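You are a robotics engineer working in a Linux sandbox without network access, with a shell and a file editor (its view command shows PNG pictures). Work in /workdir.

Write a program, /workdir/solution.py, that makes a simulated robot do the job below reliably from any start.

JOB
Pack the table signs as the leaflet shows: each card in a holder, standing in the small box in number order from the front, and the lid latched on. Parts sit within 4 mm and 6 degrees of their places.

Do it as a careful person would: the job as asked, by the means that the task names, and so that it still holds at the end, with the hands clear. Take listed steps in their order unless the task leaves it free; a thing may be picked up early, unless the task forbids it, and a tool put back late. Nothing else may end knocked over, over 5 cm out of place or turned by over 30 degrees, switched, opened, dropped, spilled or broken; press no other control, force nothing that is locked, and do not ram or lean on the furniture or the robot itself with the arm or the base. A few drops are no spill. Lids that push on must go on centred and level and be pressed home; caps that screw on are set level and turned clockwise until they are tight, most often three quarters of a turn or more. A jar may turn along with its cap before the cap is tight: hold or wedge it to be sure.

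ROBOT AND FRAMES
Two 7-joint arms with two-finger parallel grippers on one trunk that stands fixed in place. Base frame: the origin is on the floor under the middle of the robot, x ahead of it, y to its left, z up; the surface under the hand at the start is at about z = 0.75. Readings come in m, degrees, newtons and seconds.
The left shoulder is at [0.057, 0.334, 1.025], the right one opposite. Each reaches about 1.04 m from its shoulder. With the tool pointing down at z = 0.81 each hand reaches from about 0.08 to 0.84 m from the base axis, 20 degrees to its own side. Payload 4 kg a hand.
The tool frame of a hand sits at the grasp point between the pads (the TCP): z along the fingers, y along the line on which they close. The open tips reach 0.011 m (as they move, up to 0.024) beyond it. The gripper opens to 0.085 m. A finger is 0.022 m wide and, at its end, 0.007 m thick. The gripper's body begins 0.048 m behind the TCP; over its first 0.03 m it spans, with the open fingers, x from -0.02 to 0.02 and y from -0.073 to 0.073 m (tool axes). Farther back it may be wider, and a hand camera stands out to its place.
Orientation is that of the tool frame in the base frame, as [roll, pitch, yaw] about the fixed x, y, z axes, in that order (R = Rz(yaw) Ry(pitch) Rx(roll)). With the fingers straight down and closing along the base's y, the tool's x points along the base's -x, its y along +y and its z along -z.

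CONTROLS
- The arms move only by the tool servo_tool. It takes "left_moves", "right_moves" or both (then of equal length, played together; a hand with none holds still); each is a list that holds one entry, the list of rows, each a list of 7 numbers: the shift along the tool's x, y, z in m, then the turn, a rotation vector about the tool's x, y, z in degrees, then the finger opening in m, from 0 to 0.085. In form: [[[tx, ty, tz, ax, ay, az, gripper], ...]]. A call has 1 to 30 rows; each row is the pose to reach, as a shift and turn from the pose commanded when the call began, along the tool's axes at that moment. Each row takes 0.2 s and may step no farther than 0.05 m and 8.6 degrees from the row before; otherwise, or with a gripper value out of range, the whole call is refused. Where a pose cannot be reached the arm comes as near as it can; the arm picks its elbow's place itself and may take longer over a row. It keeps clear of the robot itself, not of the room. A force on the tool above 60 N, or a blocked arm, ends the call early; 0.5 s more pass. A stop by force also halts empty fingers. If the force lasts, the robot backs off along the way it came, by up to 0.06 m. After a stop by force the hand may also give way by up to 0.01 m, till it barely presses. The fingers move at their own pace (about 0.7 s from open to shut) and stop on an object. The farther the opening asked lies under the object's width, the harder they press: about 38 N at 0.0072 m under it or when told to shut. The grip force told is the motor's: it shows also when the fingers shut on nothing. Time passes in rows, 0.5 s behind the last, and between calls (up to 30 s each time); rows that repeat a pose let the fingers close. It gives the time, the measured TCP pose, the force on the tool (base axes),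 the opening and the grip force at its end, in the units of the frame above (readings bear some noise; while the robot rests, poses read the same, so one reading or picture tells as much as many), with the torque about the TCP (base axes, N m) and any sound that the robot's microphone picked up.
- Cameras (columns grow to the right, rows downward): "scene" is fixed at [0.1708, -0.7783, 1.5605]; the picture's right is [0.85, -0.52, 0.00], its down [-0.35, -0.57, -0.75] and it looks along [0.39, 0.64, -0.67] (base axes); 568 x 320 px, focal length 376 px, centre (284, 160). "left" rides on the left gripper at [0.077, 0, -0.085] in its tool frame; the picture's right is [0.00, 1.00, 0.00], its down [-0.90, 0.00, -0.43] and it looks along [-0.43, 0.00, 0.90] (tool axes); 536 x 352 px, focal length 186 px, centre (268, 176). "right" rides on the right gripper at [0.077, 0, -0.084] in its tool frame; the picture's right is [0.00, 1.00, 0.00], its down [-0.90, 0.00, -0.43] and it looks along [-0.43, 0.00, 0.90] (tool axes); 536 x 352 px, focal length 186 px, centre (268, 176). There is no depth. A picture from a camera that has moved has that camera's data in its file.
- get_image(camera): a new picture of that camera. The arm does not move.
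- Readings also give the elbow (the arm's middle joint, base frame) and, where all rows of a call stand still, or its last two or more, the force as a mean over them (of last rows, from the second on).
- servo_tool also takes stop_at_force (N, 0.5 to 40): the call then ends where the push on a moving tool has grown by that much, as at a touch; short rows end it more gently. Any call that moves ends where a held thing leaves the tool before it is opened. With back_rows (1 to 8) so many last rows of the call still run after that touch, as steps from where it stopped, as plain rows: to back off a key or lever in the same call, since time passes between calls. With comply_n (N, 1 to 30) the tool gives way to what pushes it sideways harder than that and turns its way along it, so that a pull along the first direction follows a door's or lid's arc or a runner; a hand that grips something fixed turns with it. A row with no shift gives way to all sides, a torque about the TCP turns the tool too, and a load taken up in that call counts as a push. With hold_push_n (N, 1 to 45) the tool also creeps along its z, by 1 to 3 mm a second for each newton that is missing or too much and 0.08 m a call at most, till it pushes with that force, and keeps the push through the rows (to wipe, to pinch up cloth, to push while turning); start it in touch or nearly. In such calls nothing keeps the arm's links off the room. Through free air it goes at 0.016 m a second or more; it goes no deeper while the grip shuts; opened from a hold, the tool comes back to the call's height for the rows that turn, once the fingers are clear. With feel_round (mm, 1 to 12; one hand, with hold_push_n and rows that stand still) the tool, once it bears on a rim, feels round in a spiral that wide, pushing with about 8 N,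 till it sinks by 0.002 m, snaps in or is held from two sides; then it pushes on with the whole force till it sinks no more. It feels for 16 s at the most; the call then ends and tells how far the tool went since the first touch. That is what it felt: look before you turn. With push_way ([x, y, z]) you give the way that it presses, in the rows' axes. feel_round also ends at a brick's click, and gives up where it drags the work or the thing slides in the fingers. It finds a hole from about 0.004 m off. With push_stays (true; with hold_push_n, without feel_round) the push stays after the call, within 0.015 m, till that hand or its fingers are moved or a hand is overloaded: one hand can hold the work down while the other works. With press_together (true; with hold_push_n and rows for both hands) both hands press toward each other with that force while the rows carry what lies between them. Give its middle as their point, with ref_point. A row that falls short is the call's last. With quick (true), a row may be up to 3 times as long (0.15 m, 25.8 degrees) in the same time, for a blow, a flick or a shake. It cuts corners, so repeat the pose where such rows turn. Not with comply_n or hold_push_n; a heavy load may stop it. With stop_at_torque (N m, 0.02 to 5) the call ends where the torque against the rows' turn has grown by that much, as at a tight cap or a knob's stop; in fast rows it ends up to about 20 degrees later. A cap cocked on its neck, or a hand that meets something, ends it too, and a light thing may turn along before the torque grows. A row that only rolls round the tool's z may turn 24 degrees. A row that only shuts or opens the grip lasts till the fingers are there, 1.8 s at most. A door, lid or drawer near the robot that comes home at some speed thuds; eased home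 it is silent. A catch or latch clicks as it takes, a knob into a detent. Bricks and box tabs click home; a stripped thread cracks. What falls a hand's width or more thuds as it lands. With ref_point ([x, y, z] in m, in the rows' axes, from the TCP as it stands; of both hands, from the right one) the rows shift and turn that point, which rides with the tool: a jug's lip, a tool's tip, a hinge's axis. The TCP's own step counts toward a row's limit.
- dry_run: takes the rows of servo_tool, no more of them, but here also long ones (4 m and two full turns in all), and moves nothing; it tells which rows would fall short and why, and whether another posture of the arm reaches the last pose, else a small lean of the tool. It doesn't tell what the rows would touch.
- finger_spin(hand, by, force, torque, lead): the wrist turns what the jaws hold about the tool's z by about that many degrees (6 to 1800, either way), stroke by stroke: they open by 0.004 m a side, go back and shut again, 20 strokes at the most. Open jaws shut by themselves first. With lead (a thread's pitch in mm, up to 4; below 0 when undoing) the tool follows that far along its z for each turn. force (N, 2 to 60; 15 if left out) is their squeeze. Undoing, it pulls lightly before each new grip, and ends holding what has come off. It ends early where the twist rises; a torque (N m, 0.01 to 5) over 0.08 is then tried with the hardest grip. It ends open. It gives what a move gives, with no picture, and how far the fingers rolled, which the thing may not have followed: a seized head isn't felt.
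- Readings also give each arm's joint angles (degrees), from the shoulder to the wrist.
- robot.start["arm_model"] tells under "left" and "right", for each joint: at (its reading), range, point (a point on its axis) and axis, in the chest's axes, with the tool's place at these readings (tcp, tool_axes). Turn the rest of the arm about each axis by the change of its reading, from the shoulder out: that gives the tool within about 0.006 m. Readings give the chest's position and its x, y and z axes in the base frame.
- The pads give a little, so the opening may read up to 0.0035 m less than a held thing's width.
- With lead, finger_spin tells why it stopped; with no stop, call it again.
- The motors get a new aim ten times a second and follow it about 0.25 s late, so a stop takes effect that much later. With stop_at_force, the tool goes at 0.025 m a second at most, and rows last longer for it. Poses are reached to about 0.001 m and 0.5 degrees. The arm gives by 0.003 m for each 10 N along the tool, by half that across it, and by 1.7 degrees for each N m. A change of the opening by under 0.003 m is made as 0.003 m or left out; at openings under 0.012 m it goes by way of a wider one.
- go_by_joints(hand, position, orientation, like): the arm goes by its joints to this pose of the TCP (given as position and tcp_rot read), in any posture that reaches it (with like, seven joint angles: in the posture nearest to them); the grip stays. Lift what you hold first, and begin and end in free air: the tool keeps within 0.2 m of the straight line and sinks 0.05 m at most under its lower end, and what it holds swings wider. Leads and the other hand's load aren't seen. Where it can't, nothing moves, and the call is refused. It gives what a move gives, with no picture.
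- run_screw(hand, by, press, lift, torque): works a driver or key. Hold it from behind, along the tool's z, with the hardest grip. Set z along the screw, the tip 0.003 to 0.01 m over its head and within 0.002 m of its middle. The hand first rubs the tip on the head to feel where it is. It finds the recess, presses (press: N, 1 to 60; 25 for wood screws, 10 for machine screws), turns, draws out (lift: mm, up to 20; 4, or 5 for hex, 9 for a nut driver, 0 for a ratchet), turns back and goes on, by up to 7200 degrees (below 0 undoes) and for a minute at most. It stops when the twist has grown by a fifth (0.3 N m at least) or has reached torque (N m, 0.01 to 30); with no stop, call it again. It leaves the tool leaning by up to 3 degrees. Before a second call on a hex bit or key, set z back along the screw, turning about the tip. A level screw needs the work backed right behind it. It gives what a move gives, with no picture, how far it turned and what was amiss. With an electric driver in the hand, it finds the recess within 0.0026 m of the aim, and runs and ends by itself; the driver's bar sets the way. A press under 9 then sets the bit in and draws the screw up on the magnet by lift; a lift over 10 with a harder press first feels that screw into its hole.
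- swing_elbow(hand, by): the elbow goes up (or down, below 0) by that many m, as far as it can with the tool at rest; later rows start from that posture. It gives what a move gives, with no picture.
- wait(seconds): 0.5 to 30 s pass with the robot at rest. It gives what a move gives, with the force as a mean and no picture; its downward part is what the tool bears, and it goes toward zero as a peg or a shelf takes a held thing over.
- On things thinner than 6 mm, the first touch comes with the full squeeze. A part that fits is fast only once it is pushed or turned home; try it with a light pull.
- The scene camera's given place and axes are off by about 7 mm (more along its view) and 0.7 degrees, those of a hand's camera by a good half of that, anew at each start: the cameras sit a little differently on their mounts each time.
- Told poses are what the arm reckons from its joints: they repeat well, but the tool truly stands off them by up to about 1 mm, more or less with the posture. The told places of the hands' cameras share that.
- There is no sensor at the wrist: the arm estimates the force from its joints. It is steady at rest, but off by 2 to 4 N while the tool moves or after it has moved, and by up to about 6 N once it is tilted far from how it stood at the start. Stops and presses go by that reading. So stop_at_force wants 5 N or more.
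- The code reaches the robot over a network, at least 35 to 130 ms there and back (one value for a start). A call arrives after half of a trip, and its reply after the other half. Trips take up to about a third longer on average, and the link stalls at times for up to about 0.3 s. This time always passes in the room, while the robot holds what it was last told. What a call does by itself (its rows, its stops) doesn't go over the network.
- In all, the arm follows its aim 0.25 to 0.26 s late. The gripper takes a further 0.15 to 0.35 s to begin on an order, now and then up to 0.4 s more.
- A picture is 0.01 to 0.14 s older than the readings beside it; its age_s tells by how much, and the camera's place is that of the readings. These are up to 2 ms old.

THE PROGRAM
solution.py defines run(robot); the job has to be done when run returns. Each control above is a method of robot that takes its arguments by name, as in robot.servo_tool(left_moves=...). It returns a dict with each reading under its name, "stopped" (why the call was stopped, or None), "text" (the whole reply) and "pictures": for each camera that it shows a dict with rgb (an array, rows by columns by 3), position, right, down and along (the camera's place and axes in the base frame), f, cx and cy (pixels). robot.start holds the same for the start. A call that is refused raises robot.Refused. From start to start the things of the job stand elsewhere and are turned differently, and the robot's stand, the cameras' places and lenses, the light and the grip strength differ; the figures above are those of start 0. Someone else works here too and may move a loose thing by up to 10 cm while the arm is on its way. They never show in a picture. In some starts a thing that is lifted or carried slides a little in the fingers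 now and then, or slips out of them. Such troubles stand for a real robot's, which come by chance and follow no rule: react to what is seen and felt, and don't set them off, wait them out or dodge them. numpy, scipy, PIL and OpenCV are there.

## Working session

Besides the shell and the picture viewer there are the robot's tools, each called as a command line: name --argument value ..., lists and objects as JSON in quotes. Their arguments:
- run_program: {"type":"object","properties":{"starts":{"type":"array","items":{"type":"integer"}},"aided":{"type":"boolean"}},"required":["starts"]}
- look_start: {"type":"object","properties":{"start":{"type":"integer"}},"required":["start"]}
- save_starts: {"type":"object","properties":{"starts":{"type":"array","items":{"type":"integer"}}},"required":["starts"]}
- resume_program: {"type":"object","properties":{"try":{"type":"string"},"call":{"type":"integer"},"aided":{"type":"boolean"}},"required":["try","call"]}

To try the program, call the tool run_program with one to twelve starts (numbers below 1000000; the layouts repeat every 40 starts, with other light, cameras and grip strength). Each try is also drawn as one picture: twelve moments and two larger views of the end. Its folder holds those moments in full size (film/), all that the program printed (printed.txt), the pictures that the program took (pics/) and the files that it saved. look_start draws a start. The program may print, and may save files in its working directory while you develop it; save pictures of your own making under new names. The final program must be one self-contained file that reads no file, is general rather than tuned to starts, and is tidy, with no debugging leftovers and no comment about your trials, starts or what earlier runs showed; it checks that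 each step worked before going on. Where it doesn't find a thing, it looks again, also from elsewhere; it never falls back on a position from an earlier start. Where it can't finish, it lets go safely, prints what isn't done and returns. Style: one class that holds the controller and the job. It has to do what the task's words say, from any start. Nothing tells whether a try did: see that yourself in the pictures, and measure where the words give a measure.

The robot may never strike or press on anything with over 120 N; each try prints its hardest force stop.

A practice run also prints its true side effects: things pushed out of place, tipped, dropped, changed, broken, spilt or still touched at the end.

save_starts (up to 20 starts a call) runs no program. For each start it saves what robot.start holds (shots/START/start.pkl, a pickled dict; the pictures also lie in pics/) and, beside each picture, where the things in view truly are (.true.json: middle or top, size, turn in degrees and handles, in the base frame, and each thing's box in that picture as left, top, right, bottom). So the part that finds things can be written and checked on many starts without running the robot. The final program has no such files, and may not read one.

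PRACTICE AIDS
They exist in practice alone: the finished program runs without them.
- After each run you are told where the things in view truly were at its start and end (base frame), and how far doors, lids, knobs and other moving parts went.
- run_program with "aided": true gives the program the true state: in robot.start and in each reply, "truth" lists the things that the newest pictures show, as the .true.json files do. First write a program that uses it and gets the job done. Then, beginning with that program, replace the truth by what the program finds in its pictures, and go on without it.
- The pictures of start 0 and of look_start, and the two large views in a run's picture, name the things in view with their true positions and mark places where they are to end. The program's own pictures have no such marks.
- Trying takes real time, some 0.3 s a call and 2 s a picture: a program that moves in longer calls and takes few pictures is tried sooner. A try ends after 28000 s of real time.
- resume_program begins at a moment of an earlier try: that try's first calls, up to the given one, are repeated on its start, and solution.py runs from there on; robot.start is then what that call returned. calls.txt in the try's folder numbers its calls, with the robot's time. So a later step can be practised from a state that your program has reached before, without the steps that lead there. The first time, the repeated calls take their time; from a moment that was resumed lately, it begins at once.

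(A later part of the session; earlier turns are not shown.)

```bash
cd /workdir; sed -n 1,400p src/main.py
```

```text
"""Packs the four table signs into the small box in number order and latches the lid on.

Lengths are in millimetres, angles in degrees, and poses are 4 x 4 matrices in the base frame. A thing's frame lies
in the middle of its foot, z up. Things are found by fitting models of their edges to the hand cameras' pictures.
"""
from contextlib import suppress
from itertools import cycle, product, takewhile
from types import SimpleNamespace

import cv2
import numpy as np
from numpy.linalg import inv, norm
from scipy.spatial import ConvexHull
from scipy.spatial.transform import Rotation

SIDE = {"left": 1, "right": -1}
OTHER = {"left": "right", "right": "left"}
TABLE = 750.0
CLEAR = 925.0  # a hand travels with its TCP at least this high
OPEN = 85.0
TIP = 24.0  # how far the shut fingers reach beyond the TCP
REACH = (303.0, 722.0)  # from the shoulder to the wrist
POSTURE = (0, 8, 0, 92, 0, 55, 0)  # the joint angles from which an arm works
FOCAL, CENTRE = 186.2, (267.5, 175.5)
ATTEMPTS = 10

BAYS = {"red": -61.5, "yellow": -20.5, "green": 20.5, "blue": 61.5}  # cards 1 to 4, from the front of the box
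CARD_GRIPS = (  # for a fallen card: cost, then height, lean and place along it of the fingertips
    (0, 48, 25, -45), (8, 48, 0, -55), (10, 56, 20, -50), (15, 56, 0, -55), (25, 63, 0, -55), (20, 30, 40, -60),
    (20, 18, 50, -60), (20, 18, 65, -58), (20, 54, 45, -54), (30, 52, 70, -54), (30, 50, 90, -54), (30, 35, 90, -54))
VIEWPOINTS = (  # place, heading and lean of the left hand; the right one mirrors them
    ((505, 350, 1060, 0, 22), (505, 130, 1060, 0, 35)), ((570, 330, 1050, -20, 30), (540, 130, 1020, -15, 25)),
    ((500, 400, 1045, -60, 35), (520, 170, 1020, -40, 35)))


# Geometry


def shift(x=0.0, y=0.0, z=0.0):
    pose = np.eye(4)
    pose[:3, 3] = x, y, z
    return pose


def turn(axes, degrees):
    pose = np.eye(4)
    pose[:3, :3] = Rotation.from_euler(axes, degrees, degrees=True).as_matrix()
    return pose


def nudges(steps):
    """Poses for rows of a shift and a rotation vector."""
    steps = np.array(steps, float)
    poses = np.tile(np.eye(4), (len(steps), 1, 1))
    poses[:, :3, 3] = steps[:, :3]
    poses[:, :3, :3] = Rotation.from_rotvec(steps[:, 3:], degrees=True).as_matrix()
    return poses


def offset(pose, reference):
    """The shift and rotation vector that lead from reference to pose."""
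    step = inv(reference) @ pose
    return np.r_[step[:3, 3], Rotation.from_matrix(step[:3, :3]).as_rotvec(degrees=True)]


def apart(pose, other):
    return norm((pose - other)[:3, 3])


def yaw_of(pose):
    return np.degrees(np.arctan2(pose[1, 0], pose[0, 0]))


def level(pose, z):
    return shift(*pose[:2, 3], z) @ turn("z", yaw_of(pose))


def facing(pose, heading):
    """Of the two frames that fit a thing with two like ends, the one whose x is nearer to heading."""
    return pose if np.cos(np.radians(yaw_of(pose) - heading)) >= 0 else pose @ turn("z", 180)


def tool(heading=0.0, lean=0.0):
    """The tool pointing down with its camera toward heading, the fingers leaning that way."""
    return turn("ZY", (heading, -lean)) @ turn("x", 180)


def pinch(height, lean, along=0.0):
    """The tool, in a thing's frame, with the shut fingertips at this height on the thing's xz plane."""
    return shift(along, 0, height) @ tool(0, lean) @ shift(z=-TIP)


def attitude(pose):
    """A tool pose as place, tilt and heading: blending these never winds the wrist the wrong way round."""
    rotation = Rotation.from_matrix(pose[:3, :3] * (1, -1, -1))
    heading = 2 * np.degrees(np.arctan2(*rotation.as_quat(canonical=True)[2:]))
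    tilt = (Rotation.from_euler("z", -heading, degrees=True) * rotation).as_rotvec(degrees=True)
    return np.r_[pose[:3, 3], tilt[:2], heading]


def from_attitude(values):
    return shift(*values[:3]) @ turn("z", values[5]) @ nudges([(0, 0, 0, *values[3:5], 0)])[0] @ tool()


def reckon(arm, joints):
    """Where the tool stands at these joint angles."""
    pose = shift(z=1025)
    for at, point, axis, angle in zip(arm["at"], np.multiply(arm["point"], 1000), arm["axis"], joints):
        pose = pose @ shift(*point) @ nudges([(0, 0, 0, *np.multiply(axis, angle - at))])[0] @ shift(*-point)
    end = shift(*np.multiply(arm["tcp"], 1000))
    end[:3, :3] = np.transpose(arm["tool_axes"])
    return pose @ end


def stretch(hand, pose):
    """The way from the shoulder to the wrist."""
    return (pose @ (0, 0, -309.5, 1))[:3] - (60, 330 * SIDE[hand], 1025)


def reaches(hand, *poses):
    return all(REACH[0] <= norm(stretch(hand, pose)) <= REACH[1] for pose in poses)


def strain(hand, pose):
    """How awkward a pose of the tool is for the arm."""
    *_, sideways, forward, heading = attitude(pose)
    outward = 110 if np.hypot(sideways, forward) < 45 else 20
    if not (reaches(hand, pose) and -150 < SIDE[hand] * heading < outward and pose[0, 2] > -0.6 and pose[2, 2] < -0.3):
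        return np.inf
    return 0.5 * np.hypot(sideways, forward + 10) + 0.1 * abs(heading + 45 * SIDE[hand])


def within_reach(hand, pose):
    """The nearest pose at the same height that the hand reaches."""
    x, y, z = stretch(hand, pose)
    scale = np.sqrt(np.clip(x * x + y * y + z * z, REACH[0] ** 2, REACH[1] ** 2) - z * z) / np.hypot(x, y) - 1
    return shift(x * scale, y * scale) @ pose


def gripper_balls(opening):
    """Balls (middle, radius) that cover the gripper, its camera and the wrist."""
    half = opening / 2
    finger = [(x, half + y, z, radius) for x in (-5, 5) for y, z, radius in ((4, 19, 6), (7, 8, 8), (10, -6, 10))]
    balls = np.array(finger + [(0, 20 + half, -27, 16), (0, 36 + 0.7 * half, -45, 18), (0, 50 + 0.4 * half, -62, 18),
                               (-42, 0, -95, 23), (85, 0, -100, 24), (58, 30, -152, 26), (0, 0, -120, 42),
                               (0, 0, -180, 42), (0, 0, -240, 45), (0, 0, -310, 55)])
    return np.r_[balls, balls * (1, -1, 1, 1)]


def clearance(balls, blocks, *poses):
    """The least room between blocks (frame, half sizes) and balls that ride through these poses."""
    frames, sizes = map(np.array, zip(*blocks))
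    relative = inv(frames) @ np.array(poses)[:, None]
    beyond = np.abs(relative[..., :3, :3] @ balls[:, :3].T + relative[..., :3, 3:]) - sizes[..., None]
    return (norm(np.maximum(beyond, 0), axis=-2) + np.minimum(beyond.max(-2), 0) - balls[:, 3]).min()


HOLDER_BALLS = np.array([(x, 0, z, radius) for x in range(-60, 61, 15) for z, radius in ((5, 20), (50, 14))])


# Vision


def edges(*lines, mirror="", spacing=15.0):
    """A model: probes (point, direction, normal) along lines given as start, end and the way to the lighter side."""
    probes = []
    for line in lines:
        start, end, light = np.reshape(line, (3, 3)).astype(float)
        count = 3 + int(norm(end - start) / spacing)
        probes += [(start + (end - start) * (k + 0.5) / count, end - start, light) for k in range(count)]
    probes = np.array(probes)
    for axis in mirror:
        probes = np.r_[probes, probes * [-1 if name == axis else 1 for name in "xyz"]]
    normals = np.cross(probes[:, 1], probes[:, 2])
    probes[:, 2] = normals / norm(normals, axis=1, keepdims=True)
    return np.dstack([probes, np.tile((1, 0, 0), (len(probes), 1))]).astype(np.float32)


def placed(model, pose):
    return model @ pose.T.astype(np.float32)


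FINGERS = edges(
    (9.8, -46.5, 8.7, 9.6, -43.3, 9.0, 1, 0, 0), (6.6, -42.7, 10.8, -5.3, -42.7, 10.9, 0, 1, 0),
    (-10.9, -42.6, -0.1, -11.0, -42.7, -22.9, 0, 1, 0), (6.7, -56.0, -22.7, 6.7, -55.9, -1.5, 1, -1, 0),
    (6.8, -66.2, -33.0, 6.7, -61.0, -31.1, 1, 0, 1), (12.0, -71.3, -59.5, 11.6, -74.2, -39.0, 1, -1, 0),
    (-12.0, -61.9, -41.7, -11.9, -60.7, -50.7, -1, 1, 0), (17.0, -33.9, -62.2, 16.8, -40.3, -54.7, 0, -1, -1),
    (16.4, -31.8, -46.4, 16.6, -21.7, -58.2, 0, 1, 1), (9.7, -14.1, -48.3, 9.7, -7.5, -48.4, 0, 0, 1),
    (9.7, -5.8, -49.0, 9.7, -1.7, -50.1, 0, 0, 1), mirror="y", spacing=4)
BOX = edges(
    (104.5, 0, 93, 104.5, 78, 93, -1, 0, 0), (48, 98.3, 93, 84, 98.3, 93, 0, -1, 0),
    (102.5, 87, 93, 93.5, 96.3, 93, -1, -1, 0), (91, 0, 93, 91, 74, 93, 1, 0, 0), (0, 85, 93, 80, 85, 93, 0, 1, 0),
    (41, 90, 79, 41, 108, 79, 1, 0, 0), (48, 90, 79, 48, 108, 79, -1, 0, 0),
    (0, 79.5, 14, 63, 79.5, 14, 0, -1, 0), mirror="xy")
RIBS = edges(*((x, 0, z, x, 70, z, 1, 0, 0) for x, z in ((0, 14), (41, 14), (82, 14), (82, 4))), mirror="xy", spacing=9)
HANDLE = edges(
    (0, 7.8, 32, 36, 7.8, 32, 0, 1, 0), (41, 0, 35.5, 41, 4, 35.5, 1, 0, 0), (41, 0, 9.5, 41, 4, 9.5, 1, 0, 0),
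    mirror="xy")
LID = np.r_[HANDLE, edges(
    (102.3, 42, 14, 102.3, 86, 14, -1, 0, 0), (0, 109.3, 12.5, 80, 109.3, 12.5, 0, -1, 0),
    (99.5, 97, 13, 90, 106.5, 13, -1, -1, 0), mirror="xy")]
SEAT = shift(z=81) @ turn("z", 90)  # the lid in the box's frame
SHUT_BOX = placed(LID, SEAT)
HOLDER_OUTLINE = edges(
    (0, 18.3, 4, 73, 18.3, 4, 0, -1, 0), (74, 0, 4.5, 74, 17, 4.5, -1, 0, 0), (0, 4.5, 62, 73, 4.5, 62, 0, -1, 0),
    (74.3, 0, 10, 74.3, 0, 58, -1, 0, 0), (74.5, 0, 62, 74.5, 3.5, 62, -1, 0, 0), mirror="xy")
HOLDER = np.r_[HOLDER_OUTLINE, edges((0, 2.5, 62, 73, 2.5, 62, 0, 1, 0), mirror="xy")]
HOLDER_SIDE = edges(
    (0, 0, 63.5, 73, 0, 63.5, 0, 0, -1), (74.8, 3, 8, 74.8, 3, 60, -1, 0, 0), (0, 18, -0.8, 73, 18, -0.8, 0, 0, 1),
    (0, 18, 5.2, 73, 18, 5.2, 0, 0, -1), (74.5, 4, 2.5, 74.5, 17, 2.5, -1, 0, 0), mirror="x")
TOPPLED = shift(0, 30, 18.6) @ turn("x", 104)  # a holder on its side, in a level frame
TIPPED = shift(y=-18) @ turn("x", 30) @ shift(y=18)  # a holder on the edge of its foot, from where it rights itself
CARD_HEADER = edges(
    (0, 0, 70.3, 69, 0, 70.3, 0, 0, -1), (0, 0, 56, 69, 0, 56, 0, 0, 1), (70, 0, 57, 70, 0, 69, -1, 0, 0), mirror="x")
CARD_TOP = np.r_[CARD_HEADER, edges(
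    (0, 1.1, 70, 69, 1.1, 70, 0, -1, 0), (70, 0, 70, 70, 0.5, 70, -1, 0, 0), mirror="xy")]
CARD_FACE = np.r_[CARD_HEADER, edges(
    (0, 0, 4.7, 69, 0, 4.7, 0, 0, -1), (0, 0, -0.2, 69, 0, -0.2, 0, 0, 1), (70, 0, 1, 70, 0, 4, -1, 0, 0), mirror="x")]
LYING = shift(35, 0, 1) @ turn("z", -90) @ turn("x", 90)  # a card in a level frame whose x runs from header to foot
CARD_FLAT = placed(CARD_FACE, LYING)
EDGE = edges((0, 0, 0, 0, 300, 0, 1, 0, 0), mirror="y", spacing=8)
LATCH_CORNERS = np.array([(38.5, -3, -1.5), (38.5, 2.5, -1.5), (37.5, -13, 29), (39, -1.5, 31), (21, 13, 23)])

random = np.random.default_rng(0)


def outline(camera, corners, shape, zoom=1):
    """The picture's mask of the convex body whose corners are given for positive x and mirrored."""
    seen = (np.r_[corners, np.multiply(corners, (-1, 1, 1))] - camera[:3, 3]) @ camera[:3, :3]
    pixels = (CENTRE + FOCAL * seen[:, :2] / seen[:, 2:] + 0.5) * zoom - 0.5
    return cv2.fillConvexPoly(np.zeros(shape, np.uint8), cv2.convexHull(np.rint(pixels).astype(np.int32)), 1)


def finger_mask(mount, gap, shape):
    """1 where the camera sees past the fingers."""
    half = gap / 2
    tip = TIP - 13 * (half / 42.5) ** 2.7
    knuckle = [(11, half, tip - 38), (8, half + 23, tip - 42)]
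    parts = ([(11, half, tip), (11, half + 8, tip), (8, half + 15, tip - 14)] + knuckle,
             [(12, 62 + 0.3 * half, tip - 80.5 + 0.6 * half), (17, 8 + 0.35 * half, -56)] + knuckle,
             [(11, 0, -47), (11, 40, -47), (22, 40, -70), (22, 0, -70)])
    hidden = sum(outline(mount, np.multiply(part, (1, side, 1)), shape) for part in parts for side in (1, -1))
    return cv2.erode(np.float32(hidden == 0), np.ones((7, 7), np.uint8), borderValue=0)


def view_of(rgb, camera, clear):
    return SimpleNamespace(rgb=rgb.astype(np.float32), camera=camera, clear=clear, slopes={})


def shade(view, kind):
    """The picture as one channel in which pale plastic, anything bright or one card's colour is light."""
    light = np.log(view.rgb + 15)
    if kind == "pale":
        return light[..., 2]
    if kind == "bright":
        return light.max(2)
    lit = light[light[..., 1] > np.median(light[..., 1])]
    r, g, b = (light - np.median(lit - lit[:, 1:2], axis=0)).transpose(2, 0, 1)
    excess = {"red": r - np.maximum(g, b), "yellow": np.minimum(r, g) - b,
              "green": 2 * (g - np.maximum(r, b)), "blue": 1.5 * (b - np.maximum(r, g))}[kind]
    return 0.25 * np.maximum(excess, 0)


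def without(view, model, poses):
    """The view with the edges of things that are known already masked out."""
    clear = view.clear.copy()
    for pose in poses:
        point, along, _ = placed(model, inv(view.camera) @ pose)[..., :3].transpose(1, 0, 2)
        ends = point[:, None] + (along / norm(along, axis=1, keepdims=True))[:, None] * ((-6,), (6,))
        pixels = CENTRE + FOCAL * ends[..., :2] / np.maximum(ends[..., 2:], 1)
        cv2.polylines(clear, np.rint(pixels).astype(np.int32), False, 0, 3)
    return view_of(view.rgb, view.camera, clear)


def slopes(view, kind, blur):
    """The gradient over its local strength, and as a third channel where it counts."""
    if (kind, blur) not in view.slopes:
        gy, gx = np.gradient(cv2.GaussianBlur(shade(view, kind), (0, 0), blur))
        strength = 1.5 * np.sqrt(cv2.GaussianBlur(gx * gx + gy * gy, (0, 0), 2 * blur + 1) + (0.012 / blur) ** 2)
        view.slopes[kind, blur] = np.dstack([gx / strength, gy / strength, np.ones_like(gx)]) * view.clear[..., None]
    return view.slopes[kind, blur]


def responses(view, model, poses, kind, blur):
    """For each pose and probe: how well the picture shows that edge, and how far it could."""
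    relative = (inv(view.camera) @ poses)[:, :3].astype(np.float32).transpose(1, 0, 2)
    point, along, normal = (relative @ model[:, k].T for k in range(3))
    depth = np.maximum(point[2], 1)
    side = np.clip(10 * (point * normal).sum(0) / norm(point, axis=0), -1, 1)
    across = point[1] * along[2] - point[2] * along[1], point[2] * along[0] - point[0] * along[2]
    slope = cv2.remap(slopes(view, kind, blur), FOCAL * point[0] / depth + CENTRE[0],
                      FOCAL * point[1] / depth + CENTRE[1], cv2.INTER_LINEAR)
    found = (slope[..., 0] * across[0] + slope[..., 1] * across[1]) * side / (np.hypot(*across) + 1e-6)
    return found, slope[..., 2] * np.abs(side)


def score(views, model, poses, kind, blur):
    parts = np.array_split(poses, len(poses) // 1000 + 1)
    return np.concatenate([sum(responses(view, model, part, kind, blur)[0].mean(1) for view in views)
                           for part in parts])


def match(views, model, pose, kind="pale"):
    """The quality of a fit, from 0 to about 1."""
    found, visible = np.sum([responses(view, model, pose[None], kind, 0.8) for view in views], axis=(0, 2, 3))
    return found / max(visible, 0.2 * len(model))


def first(entry):
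    return entry[0]


def best(fits):
    return max(fits, key=lambda fit: fit[1])


def refine(views, model, pose, spread, kind="pale", samples=1500, rounds=12, prior=0.002):
    """The best fit within plus or minus spread (shifts and turns) of pose, and its quality."""
    steps = random.uniform(-1, 1, (samples, 6))
    steps[0] = 0
    for k in range(rounds):
        marks = score(views, model, pose @ nudges(steps * spread), kind, 1.6 if k < 2 else 0.8)
        kept = steps[np.argsort(prior * (steps ** 2).sum(1) - marks)[:max(40 - 3 * k, 20)]]
        a, b, c = kept[random.integers(len(kept), size=(3, 250))]
        bred = a + (b - c) * random.random((250, 1)) + random.normal(size=a.shape) * 0.15 * 0.7 ** k
        steps = np.r_[kept, np.clip(bred, -1, 1)]
    pose = pose @ nudges(steps[:1] * spread)[0]
    return pose, match(views, model, pose, kind)


def sift(views, model, middle, steps, kind, count):
    """Of very many steps from middle, the few distinct poses that fit best."""
    mixed = random.permutation(model)
    for probes, keep in ((20, 25000), (60, 3000), (len(model), 3000)):
        parts = np.array_split(steps, len(steps) // 20000 + 1)
        marks = np.concatenate([score(views, mixed[:probes], middle @ nudges(part), kind, 1.6) for part in parts])
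        steps = steps[np.argsort(-marks)[:keep]]
    poses = []
    while len(steps) and len(poses) < count:
        poses.append(middle @ nudges(steps[:1])[0])
        steps = steps[norm((steps - steps[0])[:, :3], axis=1) > 20]
    return poses


def search(views, model, middle, span, turns, kind="pale", count=3):
    """Fits from all over a level rectangle (half sizes span), turned by up to turns degrees."""
    grid = np.meshgrid(np.arange(-span[0], span[0], 6), np.arange(-span[1], span[1], 6), np.arange(-turns, turns, 5))
    x, y, yaw = (axis.ravel() for axis in grid)
    poses = sift(views, model, middle, np.c_[x, y, np.zeros((len(x), 3)), yaw], kind, count)
    return [refine(views, model, pose, (9, 9, 0, 0, 0, 6), kind, samples=500) for pose in poses]


def search_askew(views, model, middle, span, turns, heading=0, kind="pale"):
    """Fits of a thing that is turned about all three axes, with its middle and its lowest point within span."""
    points = model[:, 0, :3]
    corners = points[ConvexHull(points, qhull_options="QJ").vertices]
    rotation = Rotation.from_euler("xyz", random.uniform(-1, 1, (1000000, 3)) * turns + (0, 0, heading), degrees=True)
    place = random.uniform(-1, 1, (len(rotation), 3)) * span - rotation.apply(corners.mean(0)) * (1, 1, 0)
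    place[:, 2] -= (rotation.as_matrix()[:, 2].astype(np.float32) @ corners.T).min(1)
    poses = sift(views, model, middle, np.c_[place, rotation.as_rotvec(degrees=True)], kind, 6)
    poses = [refine(views, model, pose, (25, 7, 7, 12, 6, 6), kind)[0] for pose in poses]
    return [refine(views, model, pose, (8, 4, 8, 6, 5, 3), kind, rounds=20) for pose in poses]


def locate(views, model, guess, least, name, kind="pale", fine=(3, 3, 4, 0, 0, 1.5)):
    """The pose of a thing that should stand about at guess."""
    rough, _ = refine(views, model, guess, (25, 25, 0, 0, 0, 8), kind, samples=4000)
    pose, quality = refine(views, model, rough, fine, kind)
    require(quality > least, f"the {name} is not where it was seen")
    return pose


def calibrate(rgb):
    """Where a hand's camera truly sits in the tool frame, from its picture of the open fingers."""
    nominal = shift(76.8, 0, -84.6) @ turn("xyz", (-25.5, 0, 90))
    views = [view_of(rgb, nominal, np.ones(rgb.shape[:2], np.float32))]
    rough, _ = refine(views, FINGERS, np.eye(4), (13, 13, 13, 0, 0, 0), samples=20000, rounds=4)
    fingers, _ = refine(views, FINGERS, rough, (2, 2, 2, 1.2, 1.2, 1.2), rounds=18, prior=0.01)
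    return inv(fingers) @ nominal


def latch_angle(view, box, hand):
    """How far the black latch on that hand's side stands open, by its silhouette."""
    bright = view.rgb.max(2)
    dark = cv2.resize(np.clip(2.2 - 4 * bright / np.percentile(bright, 75), -1, 1), None, fx=3, fy=3)
    hinge = box @ turn("z", 90 - 90 * SIDE[hand]) @ shift(0, 107.5, 74)

    def darkness(angle):
        return dark[outline(inv(hinge @ turn("x", -angle)) @ view.camera, LATCH_CORNERS, dark.shape, 3) > 0].sum()

    return max(range(-6, 168, 2), key=darkness)


def require(condition, trouble):
    if not condition:
        raise RuntimeError(trouble)


class Packer:
    """The controller and the job. A step that goes wrong raises RuntimeError and is tried again after a new look."""
```

```bash
cd /workdir; sed -n 400,880p src/main.py
```

```text
    """The controller and the job. A step that goes wrong raises RuntimeError and is tried again after a new look."""

    def __init__(self, robot):
        self.robot = robot
        self.state = dict(robot.start)
        self.mount = {hand: calibrate(robot.start["pictures"][hand]["rgb"]) for hand in SIDE}
        self.aim = {hand: self.pose(hand) for hand in SIDE}
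        self.opening = dict.fromkeys(SIDE, OPEN)
        self.held = {}  # for a hand that holds something, that thing's pose in the tool frame
        self.origin = {}  # and where that thing was taken
        self.clicks = 0
        self.attempt = 0  # at the present step
        self.headroom = 0  # extra height while something that has fallen may stick up
        self.viewpoints = cycle(VIEWPOINTS)
        self.overview = []
        self.inspection = {}  # views into the box since the hands last moved
        self.box = None
        self.covered = False  # whether the lid is known to sit on the box
        self.edge = None  # the table's front edge, x pointing onto the table
        self.holders = []
        self.cards = {}  # the cards that stand in the rack
        self.slots = {}  # the holders that stand in their bays, in the box's frame
        self.latches = {}  # how far the latch on each hand's side stands open

    # Readings and motion

    def note(self, reply):
        self.state.update(reply)
        self.clicks += reply["text"].count("click")
        return reply

    def pose(self, hand):
        return shift(*np.multiply(self.state[hand + "_position"], 1000)) @ turn("xyz", self.state[hand + "_tcp_rot"])

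    def gap(self, hand):
        return self.state[hand + "_finger_gap"] * 1000

    def force(self, hand):
        return np.array(self.state[hand + "_force"])

    def look(self, hand):
        """A picture taken with the hand at rest."""
        for _ in range(3):
            before = self.pose(hand)
            rgb = self.note(self.robot.get_image(camera=hand))["pictures"][hand]["rgb"]
            if norm(offset(self.pose(hand), before) * (1, 1, 1, 3, 3, 3)) < 0.8:
                break
        clear = finger_mask(self.mount[hand], self.gap(hand), rgb.shape[:2])
        return view_of(rgb, self.pose(hand) @ self.mount[hand], clear)

    def path(self, hand, poses, step):
        """Poses, one for each row, that lead from the hand's aim through the given ones."""
        rows = [self.aim[hand]]
        for pose in poses:
            start, end = attitude(rows[-1]), attitude(pose)
            count = int(max(norm((end - start)[:3]) / step, norm((end - start)[3:]) / 6)) + 1
            for count in range(count, 4 * count + 4):
                leg = [within_reach(hand, from_attitude(values)) for values in np.linspace(start, end, count + 1)[1:]]
                if max(map(apart, rows[-1:] + leg, leg)) < 48:
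                    break
            rows += leg
        return rows[1:]

    def play(self, paths, pressing=False, **options):
        """Runs hands through paths of equal length; False if a touch that was to be expected ended them."""
        for row in range(0, max(map(len, paths.values())), 30):
            moves = {}
            for hand, poses in paths.items():
                steps = np.array([offset(pose, self.aim[hand]) for pose in poses[row:row + 30]])
                rows = np.c_[steps[:, :3] / 1000, steps[:, 3:], np.full(len(steps), self.opening[hand] / 1000)]
                moves[hand + "_moves"] = [rows.tolist()]
            self.inspection = {}
            stopped = self.note(self.robot.servo_tool(**moves, **options))["stopped"]
            for hand, poses in paths.items():
                self.settle(hand, poses[row:row + 30][-1], stopped, pressing)
            for hand in list(self.held):
                if self.gap(hand) < 0.6:
                    del self.held[hand]
                    self.headroom = 45
                    raise RuntimeError(f"the {hand} hand lost what it held")
            if stopped:
                require(pressing or "stop_at_force" in options, stopped)
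                return False
        return True

    def settle(self, hand, goal, stopped, pressing):
        """Keeps track of the pose commanded, from which the next call's rows count."""
        if not (stopped or pressing) and apart(self.pose(hand), goal) > 3:
            self.note(self.robot.wait(seconds=0.5))
        miss = offset(self.pose(hand), goal)
        pressing = pressing or norm(self.force(hand)) > 10
        share = 1.0 if stopped else 0.0 if pressing else 1.0 if norm(miss[:3]) > 3 else 0.3
        self.aim[hand] = goal @ nudges([miss * share])[0]
        require(stopped or pressing or norm(miss[:3]) < 20, f"the {hand} arm fell short")

    def move(self, hand, *poses, step=40, **options):
        return self.play({hand: self.path(hand, poses, step)}, **options)

    def fingers(self, hand, opening):
        self.opening[hand] = opening
        self.play({hand: [self.aim[hand]]}, pressing=True)

    def rise(self, hand, height, **options):
        if self.aim[hand][2, 3] < height - 10:
            self.move(hand, shift(z=height - self.aim[hand][2, 3]) @ self.aim[hand], step=30, **options)

    def travel(self, hand, pose, opening=OPEN):
        """Goes up, across and down to pose, or as near to it as the hand reaches."""
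        height = CLEAR + self.headroom + 20 * (hand in self.held)
        self.rise(hand, height - 15)
        swing, lift, *_, wrist, _ = self.state[hand + "_joint angles"]
        if abs(swing) > 110 or lift < -3 or wrist < -45:
            self.home(hand)
        if hand not in self.held:
            self.opening[hand] = opening
        self.move(hand, *(shift(z=max(0, height - end[2, 3])) @ end for end in (self.aim[hand], pose)), pose)

    def home(self, hand):
        """Brings the arm into its working posture, in short hops of the joints."""
        self.rise(hand, 1040, pressing=True)
        for joints in np.linspace(self.state[hand + "_joint angles"], POSTURE, 5)[1:]:
            pose = reckon(self.robot.start["arm_model"][hand], joints)
            angles = Rotation.from_matrix(pose[:3, :3]).as_euler("xyz", degrees=True)
            with suppress(self.robot.Refused):
                self.note(self.robot.go_by_joints(hand=hand, position=(pose[:3, 3] / 1000).tolist(),
                                                  orientation=angles.tolist(), like=joints.tolist()))
        self.aim[hand] = self.pose(hand)

    def park(self, hand):
        pose = shift(440, 490 * SIDE[hand], 1010) @ tool(-30 * SIDE[hand], 10)
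        if apart(self.aim[hand], pose) > 5:
            self.travel(hand, pose)

    def grasp(self, hand, thing, width, slack=0):
        """Shuts the fingers on a thing of this width that stands at this pose; one that is cocked reads wider."""
        self.fingers(hand, 0)
        if not 0.9 * width - 0.6 < self.gap(hand) < 1.1 * width + 0.6 + slack:
            self.fingers(hand, width + 12)
            self.move(hand, self.aim[hand] @ shift(z=-40), step=15)
            raise RuntimeError(f"the {hand} hand did not get a proper grip")
        self.origin[hand] = thing
        self.held[hand] = inv(self.pose(hand)) @ thing
        self.held[hand][1, 3] *= abs(self.held[hand][1, 1]) < 0.5  # the fingers centre what they hold upright

    def carried(self, hand):
        return self.pose(hand) @ self.held[hand]

    def release(self, hand, opening, back):
        del self.held[hand]
        self.fingers(hand, opening)
        self.move(hand, self.aim[hand] @ shift(z=-back), step=15)

    def approach(self, hand, *poses, step=12):
        """Goes on gently; on a touch it backs off and the step has failed."""
        start = self.aim[hand]
        if not self.move(hand, *poses, step=step, stop_at_force=10):
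            self.move(hand, start, step=15)
            raise RuntimeError(f"something is in the way of the {hand} hand")

    def carry(self, hand, *poses, step=30, **options):
        """Moves the held thing through these poses."""
        return self.move(hand, *(pose @ inv(self.held[hand]) for pose in poses), step=step, **options)

    def set_down(self, hand, place):
        """Lowers the held thing till it touches; tells how far over its place it then should be."""
        self.carry(hand, shift(z=-10) @ place, step=5, stop_at_force=6)
        return (self.carried(hand) - place)[2, 3]

    def put_back(self, hand):
        """Lowers the held thing where it was taken, till it touches, and leaves it there."""
        place = self.origin[hand]
        self.park(OTHER[hand])
        self.travel(hand, shift(z=40) @ place @ inv(self.held[hand]))
        self.set_down(hand, shift(z=TABLE - place[2, 3]) @ place)
        self.release(hand, self.gap(hand) + 12, 40)

    def seat(self, hand, place):
        """Sets the held thing into a snug place, feeling round if it lands on an edge; True if it went in."""
        height = self.set_down(hand, place)
        if not 7 < height < 19:
            return height <= 7
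        self.move(hand, shift(z=4) @ self.aim[hand])
        self.play({hand: [self.aim[hand]] * 3}, pressing=True, hold_push_n=8, feel_round=6,
                  push_way=(-self.aim[hand][2, :3]).tolist())
        self.aim[hand] = self.pose(hand)
        return (self.carried(hand) - place)[2, 3] < height - 6

    # Looking

    def survey(self):
        """Looks over the whole table with both hands, from other places each time, and finds the things."""
        hands = sorted(SIDE, key=lambda hand: SIDE[hand] * self.aim[hand][1, 3])
        views = []
        for (x, y, z, heading, lean), hand in product(next(self.viewpoints), hands):
            self.travel(hand, shift(x, y * SIDE[hand], z) @ tool(heading * SIDE[hand], lean))
            views.append(self.look(hand))
        box, quality = best(search(views, BOX, shift(620, -150, TABLE), (250, 280), 45))
        if quality < 0.35:
            box, quality = best(search(views, SHUT_BOX, shift(620, -150, TABLE), (250, 280), 45) + [(box, quality)])
        if quality > 0.3:
            self.box = box
        require(self.box is not None, "the box is not to be seen")
        self.edge, quality = refine(views, EDGE, shift(450, 0, TABLE), (170, 0, 0, 0, 0, 3), "bright", samples=4000)
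        require(quality > 0.4, "the table's edge is not to be seen")
        for colour in BAYS:
            card, quality = best(search(views, CARD_TOP, shift(620, 260, TABLE + 6), (270, 220), 50, colour))
            if quality > 0.27:
                self.cards[colour] = card
        self.overview = views
        self.holders = []
        if self.missing():
            self.find_holders()

    def missing(self):
        """How many holders are not accounted for."""
        return max(0, len(BAYS) - len(self.slots) - len(self.held) - len(self.holders))

    def unexplained(self, views):
        """The views without the edges of the box and of the holders that are known."""
        views = [without(view, np.r_[BOX, RIBS], [self.box]) for view in views]
        return [without(view, np.r_[HOLDER, HOLDER_SIDE], self.holders + self.seated()) for view in views]

    def add_holders(self, views, candidates):
        """Takes note of the best candidates (model, pose, least quality), one after the other."""
        def has_room(holder):
            gaps = [inv(other) @ holder @ (0, 0, 31, 1) for other in self.holders + self.seated()]
            return all(abs(x) > 130 or np.hypot(y, z - 31) > 22 for x, y, z, _ in gaps)

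        while self.missing():
            rest = self.unexplained(views)
            margins = [(match(rest, model, pose) - least, pose) for model, pose, least in candidates if has_room(pose)]
            margin, holder = max(margins, key=first, default=(0, None))
            if margin <= 0:
                break
            self.holders.append(holder)

    def find_holders(self):
        """Finds the holders that stand on the table, then those in the bays, and last any that have fallen."""
        fits = search(self.overview, HOLDER_OUTLINE, shift(700, 50, TABLE), (350, 400), 90, count=24)
        standing = [pose for pose, _ in fits if apart(pose, self.box) > 115]
        self.add_holders(self.overview, [(HOLDER_OUTLINE, pose, 0.42) for pose in standing])
        self.headroom = 45 * bool(self.missing())
        if self.missing() and not self.held:
            self.check_bays()
        if self.missing() and not self.held:
            views = self.overview + self.inspect("right")
            self.add_holders(views, [(HOLDER_OUTLINE, pose, 0.32) for pose in standing] + self.fallen_holders(views))
        self.headroom = 45 * bool(self.missing() or any(map(self.leans, self.holders)))

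    def fallen_holders(self, views):
        views, side = self.unexplained(views), placed(HOLDER_SIDE, TOPPLED)
        leaning, lying = [], search(views, side, self.lane(), (250, 250), 180)
        for middle, span in ((self.box @ shift(z=14), (80, 60, 11)), (self.lane() @ shift(z=5), (130, 130, 6))):
            leaning += search_askew(views, HOLDER_OUTLINE, middle, span, (55, 70, 35), 90)
            lying += search_askew(views, side, middle, span, (45, 75, 180))
        return ([(HOLDER_OUTLINE, pose, 0.36) for pose, _ in leaning]
                + [(HOLDER_SIDE, pose @ TOPPLED, 0.46) for pose, _ in lying])

    def leans(self, holder):
        """Whether a holder rests on something other than the table."""
        return (holder @ (0, 0, 31, 1))[2] > TABLE + 35 or apart(holder, self.box) < 115

    def find_box(self, views):
        self.box = locate(views, BOX, level(self.box, TABLE), 0.42, "box")

    def inspect(self, hand):
        """Two views into the box from above."""
        if (hand, self.headroom) not in self.inspection:
            self.park(OTHER[hand])
            rear, front = (self.box @ shift(x, y * SIDE[hand], 155 + self.headroom) @ tool(-90 * SIDE[hand], 22)
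                           for x, y in ((35, 15), (-35, 35)))
            self.travel(hand, rear)
            views = [self.look(hand)]
            self.move(hand, front)
            views.append(self.look(hand))
            self.inspection[hand, self.headroom] = views
        return self.inspection[hand, self.headroom]

    def seated(self):
        return [self.box @ slot for slot in self.slots.values()]

    def obstacles(self):
        blocks = list(product(self.cards.values(), ((71, 3, 70), (72, 18, 16))))
        for side in (self.box, self.box @ turn("z", 180)):
            blocks += [(side @ shift(97, 0), (7, 98, 95)), (side @ shift(0, 91), (104, 7, 95)),
                       (side @ shift(0, 115), (45, 17, 80))]
        for holder in self.holders + self.seated():
            blocks += [(holder @ shift(z=31), (74, 5, 31)), (holder @ shift(z=2), (74, 18, 3))]
        return blocks

    def lane(self):
        """The middle of the free strip of table between the box and the rack."""
        left = min([card[1, 3] - 35 for card in self.cards.values()] + [self.box[1, 3] + 350])
        return shift(self.edge[0, 3] + 160, (self.box[1, 3] + 130 + left) / 2, TABLE)

    def free_spot(self, hand, grip):
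        """A place in the lane, if there is one, for a holder that is held so; best where the right hand gets at it."""
        by_foot, squarely = abs(grip[2, 1]) > 0.5, abs(grip[1, 2]) > 0.97
        stance = TIPPED if squarely else TOPPLED if by_foot else np.eye(4)
        blocks, lane, spots = self.obstacles(), self.lane(), []
        for x, y, end in product(range(-105, 151, 15), range(-45, 46, 15), (-90, 90)):
            spot = lane @ shift(x, y) @ turn("z", yaw_of(self.box) + end) @ stance
            if strain(hand, spot @ grip) < np.inf and reaches(hand, shift(z=40) @ spot @ grip):
                room = min(clearance(HOLDER_BALLS, blocks, spot), clearance(gripper_balls(16), blocks, spot @ grip))
                far = max(0, norm(stretch("right", level(spot, TABLE) @ tool(90, 20))) - 660)
                twist = abs(attitude(spot @ grip)[5] - attitude(self.aim[hand])[5])
                if room > 0:
                    spots.append((20 * max(0, 20 - room) + 2 * far + 2 * twist + apart(spot, lane), spot))
        return min(spots, key=first, default=(0, None))[1]

    def plan_rescue(self, thing, grips, width):
        """Ways (hand, grip, tool) to take a thing that lies askew, best first; the tool rolls where room is short."""
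        blocks, balls, plans = self.obstacles(), gripper_balls(width + 14), []
        for hand, (cost, grip), roll in product(SIDE, grips, range(-30, 31, 10)):
            around = thing @ grip @ shift(z=14) @ turn("x", roll) @ shift(z=-14)
            way = [around @ shift(z=-back) for back in range(0, 61, 10)] + [shift(z=110) @ around]
            cost += strain(hand, around) + abs(roll)
            if cost < np.inf and reaches(hand, *way):
                room = min(clearance(balls, blocks, *way), clearance(gripper_balls(width), blocks, around))
                if room > -8:
                    plans.append((cost + 6 * max(0, 6 - room), hand, grip, around))
        return [plan[1:] for plan in sorted(plans, key=first)]

    def rescue(self, thing, plan, width, model=None, aside=0):
        hand, grip, around = plan
        self.park(OTHER[hand])
        self.travel(hand, around @ shift(z=-70))
        if model is not None:
            _, quality = refine([self.look(hand)], model, thing, (4, 4, 3, 2, 2, 2))
            require(quality > 0.25, "what has fallen is not where it was seen")
        self.fingers(hand, width + 14)
        self.approach(hand, around @ shift(z=-45), around)
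        self.grasp(hand, around @ inv(grip), width, slack=abs(offset(around, thing @ grip)[3]) / 6)
        self.move(hand, *(shift(0, aside, z) @ self.aim[hand] for z in (20, 110)), step=15)

    # Holders

    def bay(self, colour):
        return self.box @ shift(BAYS[colour], 0, 4) @ turn("z", 90)

    def bay_entry(self, colour):
        """How a holder is held in its bay: in the outer bays it leans inward, so the hand clears the rim."""
        lean = -10 * np.sign(BAYS[colour]) * (abs(BAYS[colour]) > 41)
        return self.bay(colour) @ shift(z=18 * np.sin(np.radians(abs(lean)))) @ turn("x", lean)

    def reaches_bay(self, hand, colour, grip):
        entry = self.bay_entry(colour) @ grip
        return hand == "right" and grip[2, 2] < -0.9 and reaches(hand, entry, shift(z=100) @ entry)

    @staticmethod
    def holder_way(holder, grip, roll):
        """The tool round a holder's top, and the holder tipped by roll on its foot's edge to meet that tool."""
        top, edge = shift(z=62), shift(y=-18 * np.sign(roll))
        around = holder @ top @ turn("x", roll) @ shift(y=-roll / 5) @ inv(top) @ grip
        return around, holder @ edge @ turn("x", roll) @ inv(edge)

    def plan_holder(self, holder, colour):
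        """The hand, the holder's frame for it, the grip and the roll that take a holder with least ado."""
        blocks, plans = self.obstacles(), []
        for hand, roll, lean, along in product(SIDE, range(0, 37, 6), (0, 9, 18, 25), (0, -25, 25)):
            outward = holder[:2, 3] - (60, 330 * SIDE[hand])
            heading = np.degrees(np.arctan2(outward[1], outward[0])) - 25 * SIDE[hand]
            thing = facing(holder, np.clip(heading, -60, 60))
            roll *= np.sign(thing[:2, 1] @ outward)
            grip = pinch(41, lean, along)
            around, tipped = self.holder_way(thing, grip, roll)
            if reaches(hand, around, shift(z=15) @ tipped @ grip):
                room = clearance(gripper_balls(36), blocks, around, tipped @ grip)
                cost = abs(roll) + 0.1 * lean + 0.25 * abs(along) + max(0, 12 - room)
                if room > 3:
                    plans.append((cost + 20 * (not self.reaches_bay(hand, colour, grip)), hand, thing, grip, roll))
        return plans and min(plans, key=first)[1:]

    def take_holder(self, colour):
        """Takes the handiest holder: first one that leans on something, last one that lies flat."""
        holders = sorted(self.holders, key=lambda holder: (
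            not self.leans(holder), holder[2, 2] < 0.5, apart(holder, self.lane())))
        for holder in holders:
            self.holders = [other for other in holders if other is not holder]
            plan = holder[2, 2] > 0.999 and self.plan_holder(holder, colour)
            if plan:
                return self.lift_holder(*plan)
            grips, width, model = self.holder_grips(holder)
            for plan in self.plan_rescue(holder, grips, width):
                if self.free_spot(*plan[:2]) is not None:
                    aside = np.clip((self.lane() - holder)[1, 3], -35, 35) * (apart(holder, self.box) > 140)
                    self.rescue(holder, plan, width, model, aside)
                    return self.put_aside(plan[0])
        raise RuntimeError("no holder is to be seen that a hand can get at")

    @staticmethod
    def holder_grips(holder):
        """Grips with their costs, the width and the model: by the top if it leans, by the foot if it is on its side."""
        top, foot = [], []
        for end, lean, along in product((0, 180), range(0, 46, 15), range(-60, 61, 15)):
            cost, end = lean + abs(along) / 10, turn("z", end)
            top += [(cost, end @ pinch(43, lean, along)), (cost + 10, end @ pinch(50, lean, along))]
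            foot += [(cost, shift(0, 7, 2.5) @ turn("x", -90) @ end @ pinch(lean / 6, lean, along))]
        return (foot, 5, HOLDER_SIDE) if holder[2, 1] > holder[2, 2] else (top, 7.2, HOLDER_OUTLINE)

    def lift_holder(self, hand, guess, grip, roll):
        self.park(OTHER[hand])
        self.travel(hand, self.holder_way(guess, grip, roll)[0] @ shift(z=-70))
        holder = locate([self.look(hand)], HOLDER, guess, 0.4, "holder", fine=(3, 3, 0, 0, 0, 1.5))
        require(apart(holder, guess) < 12, "the holder has been moved")
        around, tipped = self.holder_way(holder, grip, roll)
        self.fingers(hand, 30 + abs(roll) / 4)
        self.approach(hand, around @ shift(z=-35), around)
        again, quality = refine([self.look(hand)], HOLDER, holder, (25, 6, 0, 0, 0, 3))
        require(quality > 0.4 and apart(again, holder) < 4, "the holder has been moved")
        if roll:
            self.move(hand, tipped @ grip, step=6)
        self.grasp(hand, tipped, 7.2)
        self.carry(hand, shift(z=15) @ tipped)
        self.glide(hand)

    def glide(self, hand):
        """Carries the held holder just over the table toward a free spot, as far as the way is free."""
        held, blocks = self.held[hand], self.obstacles()
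        place = self.free_spot(hand, inv(held))

        def free(pose):
            return min(clearance(HOLDER_BALLS, blocks, pose @ held), clearance(gripper_balls(8), blocks, pose)) > 4

        way = place is not None and list(takewhile(free, self.path(hand, [shift(z=18) @ place @ inv(held)], 15)))
        if way:
            self.move(hand, way[-1], step=30)

    def put_aside(self, hand):
        """Stands the held holder on the table, from where it can be taken anew."""
        place = self.free_spot(hand, inv(self.held[hand]))
        require(place is not None, "there is no room to put the holder down")
        if apart(self.carried(hand), place) > 40:
            self.travel(hand, shift(z=30) @ place @ inv(self.held[hand]))
        require(self.set_down(hand, place) < 28, "something lies where the holder was to stand")
        self.move(hand, shift(z=2) @ self.aim[hand])
        self.release(hand, self.gap(hand) + 8, 40)

    def enter_bay(self, hand, colour):
        """Lowers the held holder into its bay; False if this grip won't do for that."""
        grip = inv(self.held[hand])
        if not self.reaches_bay(hand, colour, grip):
            return False
        self.travel(hand, shift(z=120) @ self.bay_entry(colour) @ grip)
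        view = self.look(hand)
        self.find_box([view])
        _, in_place = refine([view], HOLDER, self.carried(hand), (1.5, 0.5, 1.5, 0, 1, 0))
        if in_place < 0.33 or not self.reaches_bay(hand, colour, grip):
            return False
        entry = self.bay_entry(colour)
        self.carry(hand, shift(z=115) @ entry)
        return self.seat(hand, entry)

    def fill_bay(self, colour):
        if not self.held and self.missing():
            self.survey()
        if not self.held:
            self.take_holder(colour)
        for hand in list(self.held):
            self.park(OTHER[hand])
            if self.enter_bay(hand, colour):
                self.release(hand, 16, 25)
            else:
                self.put_aside(hand)

    def check_bays(self):
        views = self.inspect("right")
        self.find_box(views)
        for colour in BAYS:
            holder, quality = refine(views, HOLDER, self.bay(colour), (4, 4, 0, 0, 0, 2.5))
            if quality > 0.27:
                along = offset(holder, self.bay(colour))[0]
                self.slots[colour] = inv(self.box) @ holder @ shift(-along if abs(along) > 2.8 else 0)

    def bay_filled(self, colour):
        self.check_bays()
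        return colour in self.slots

    # Cards

    def mouth(self, hand, colour):
```

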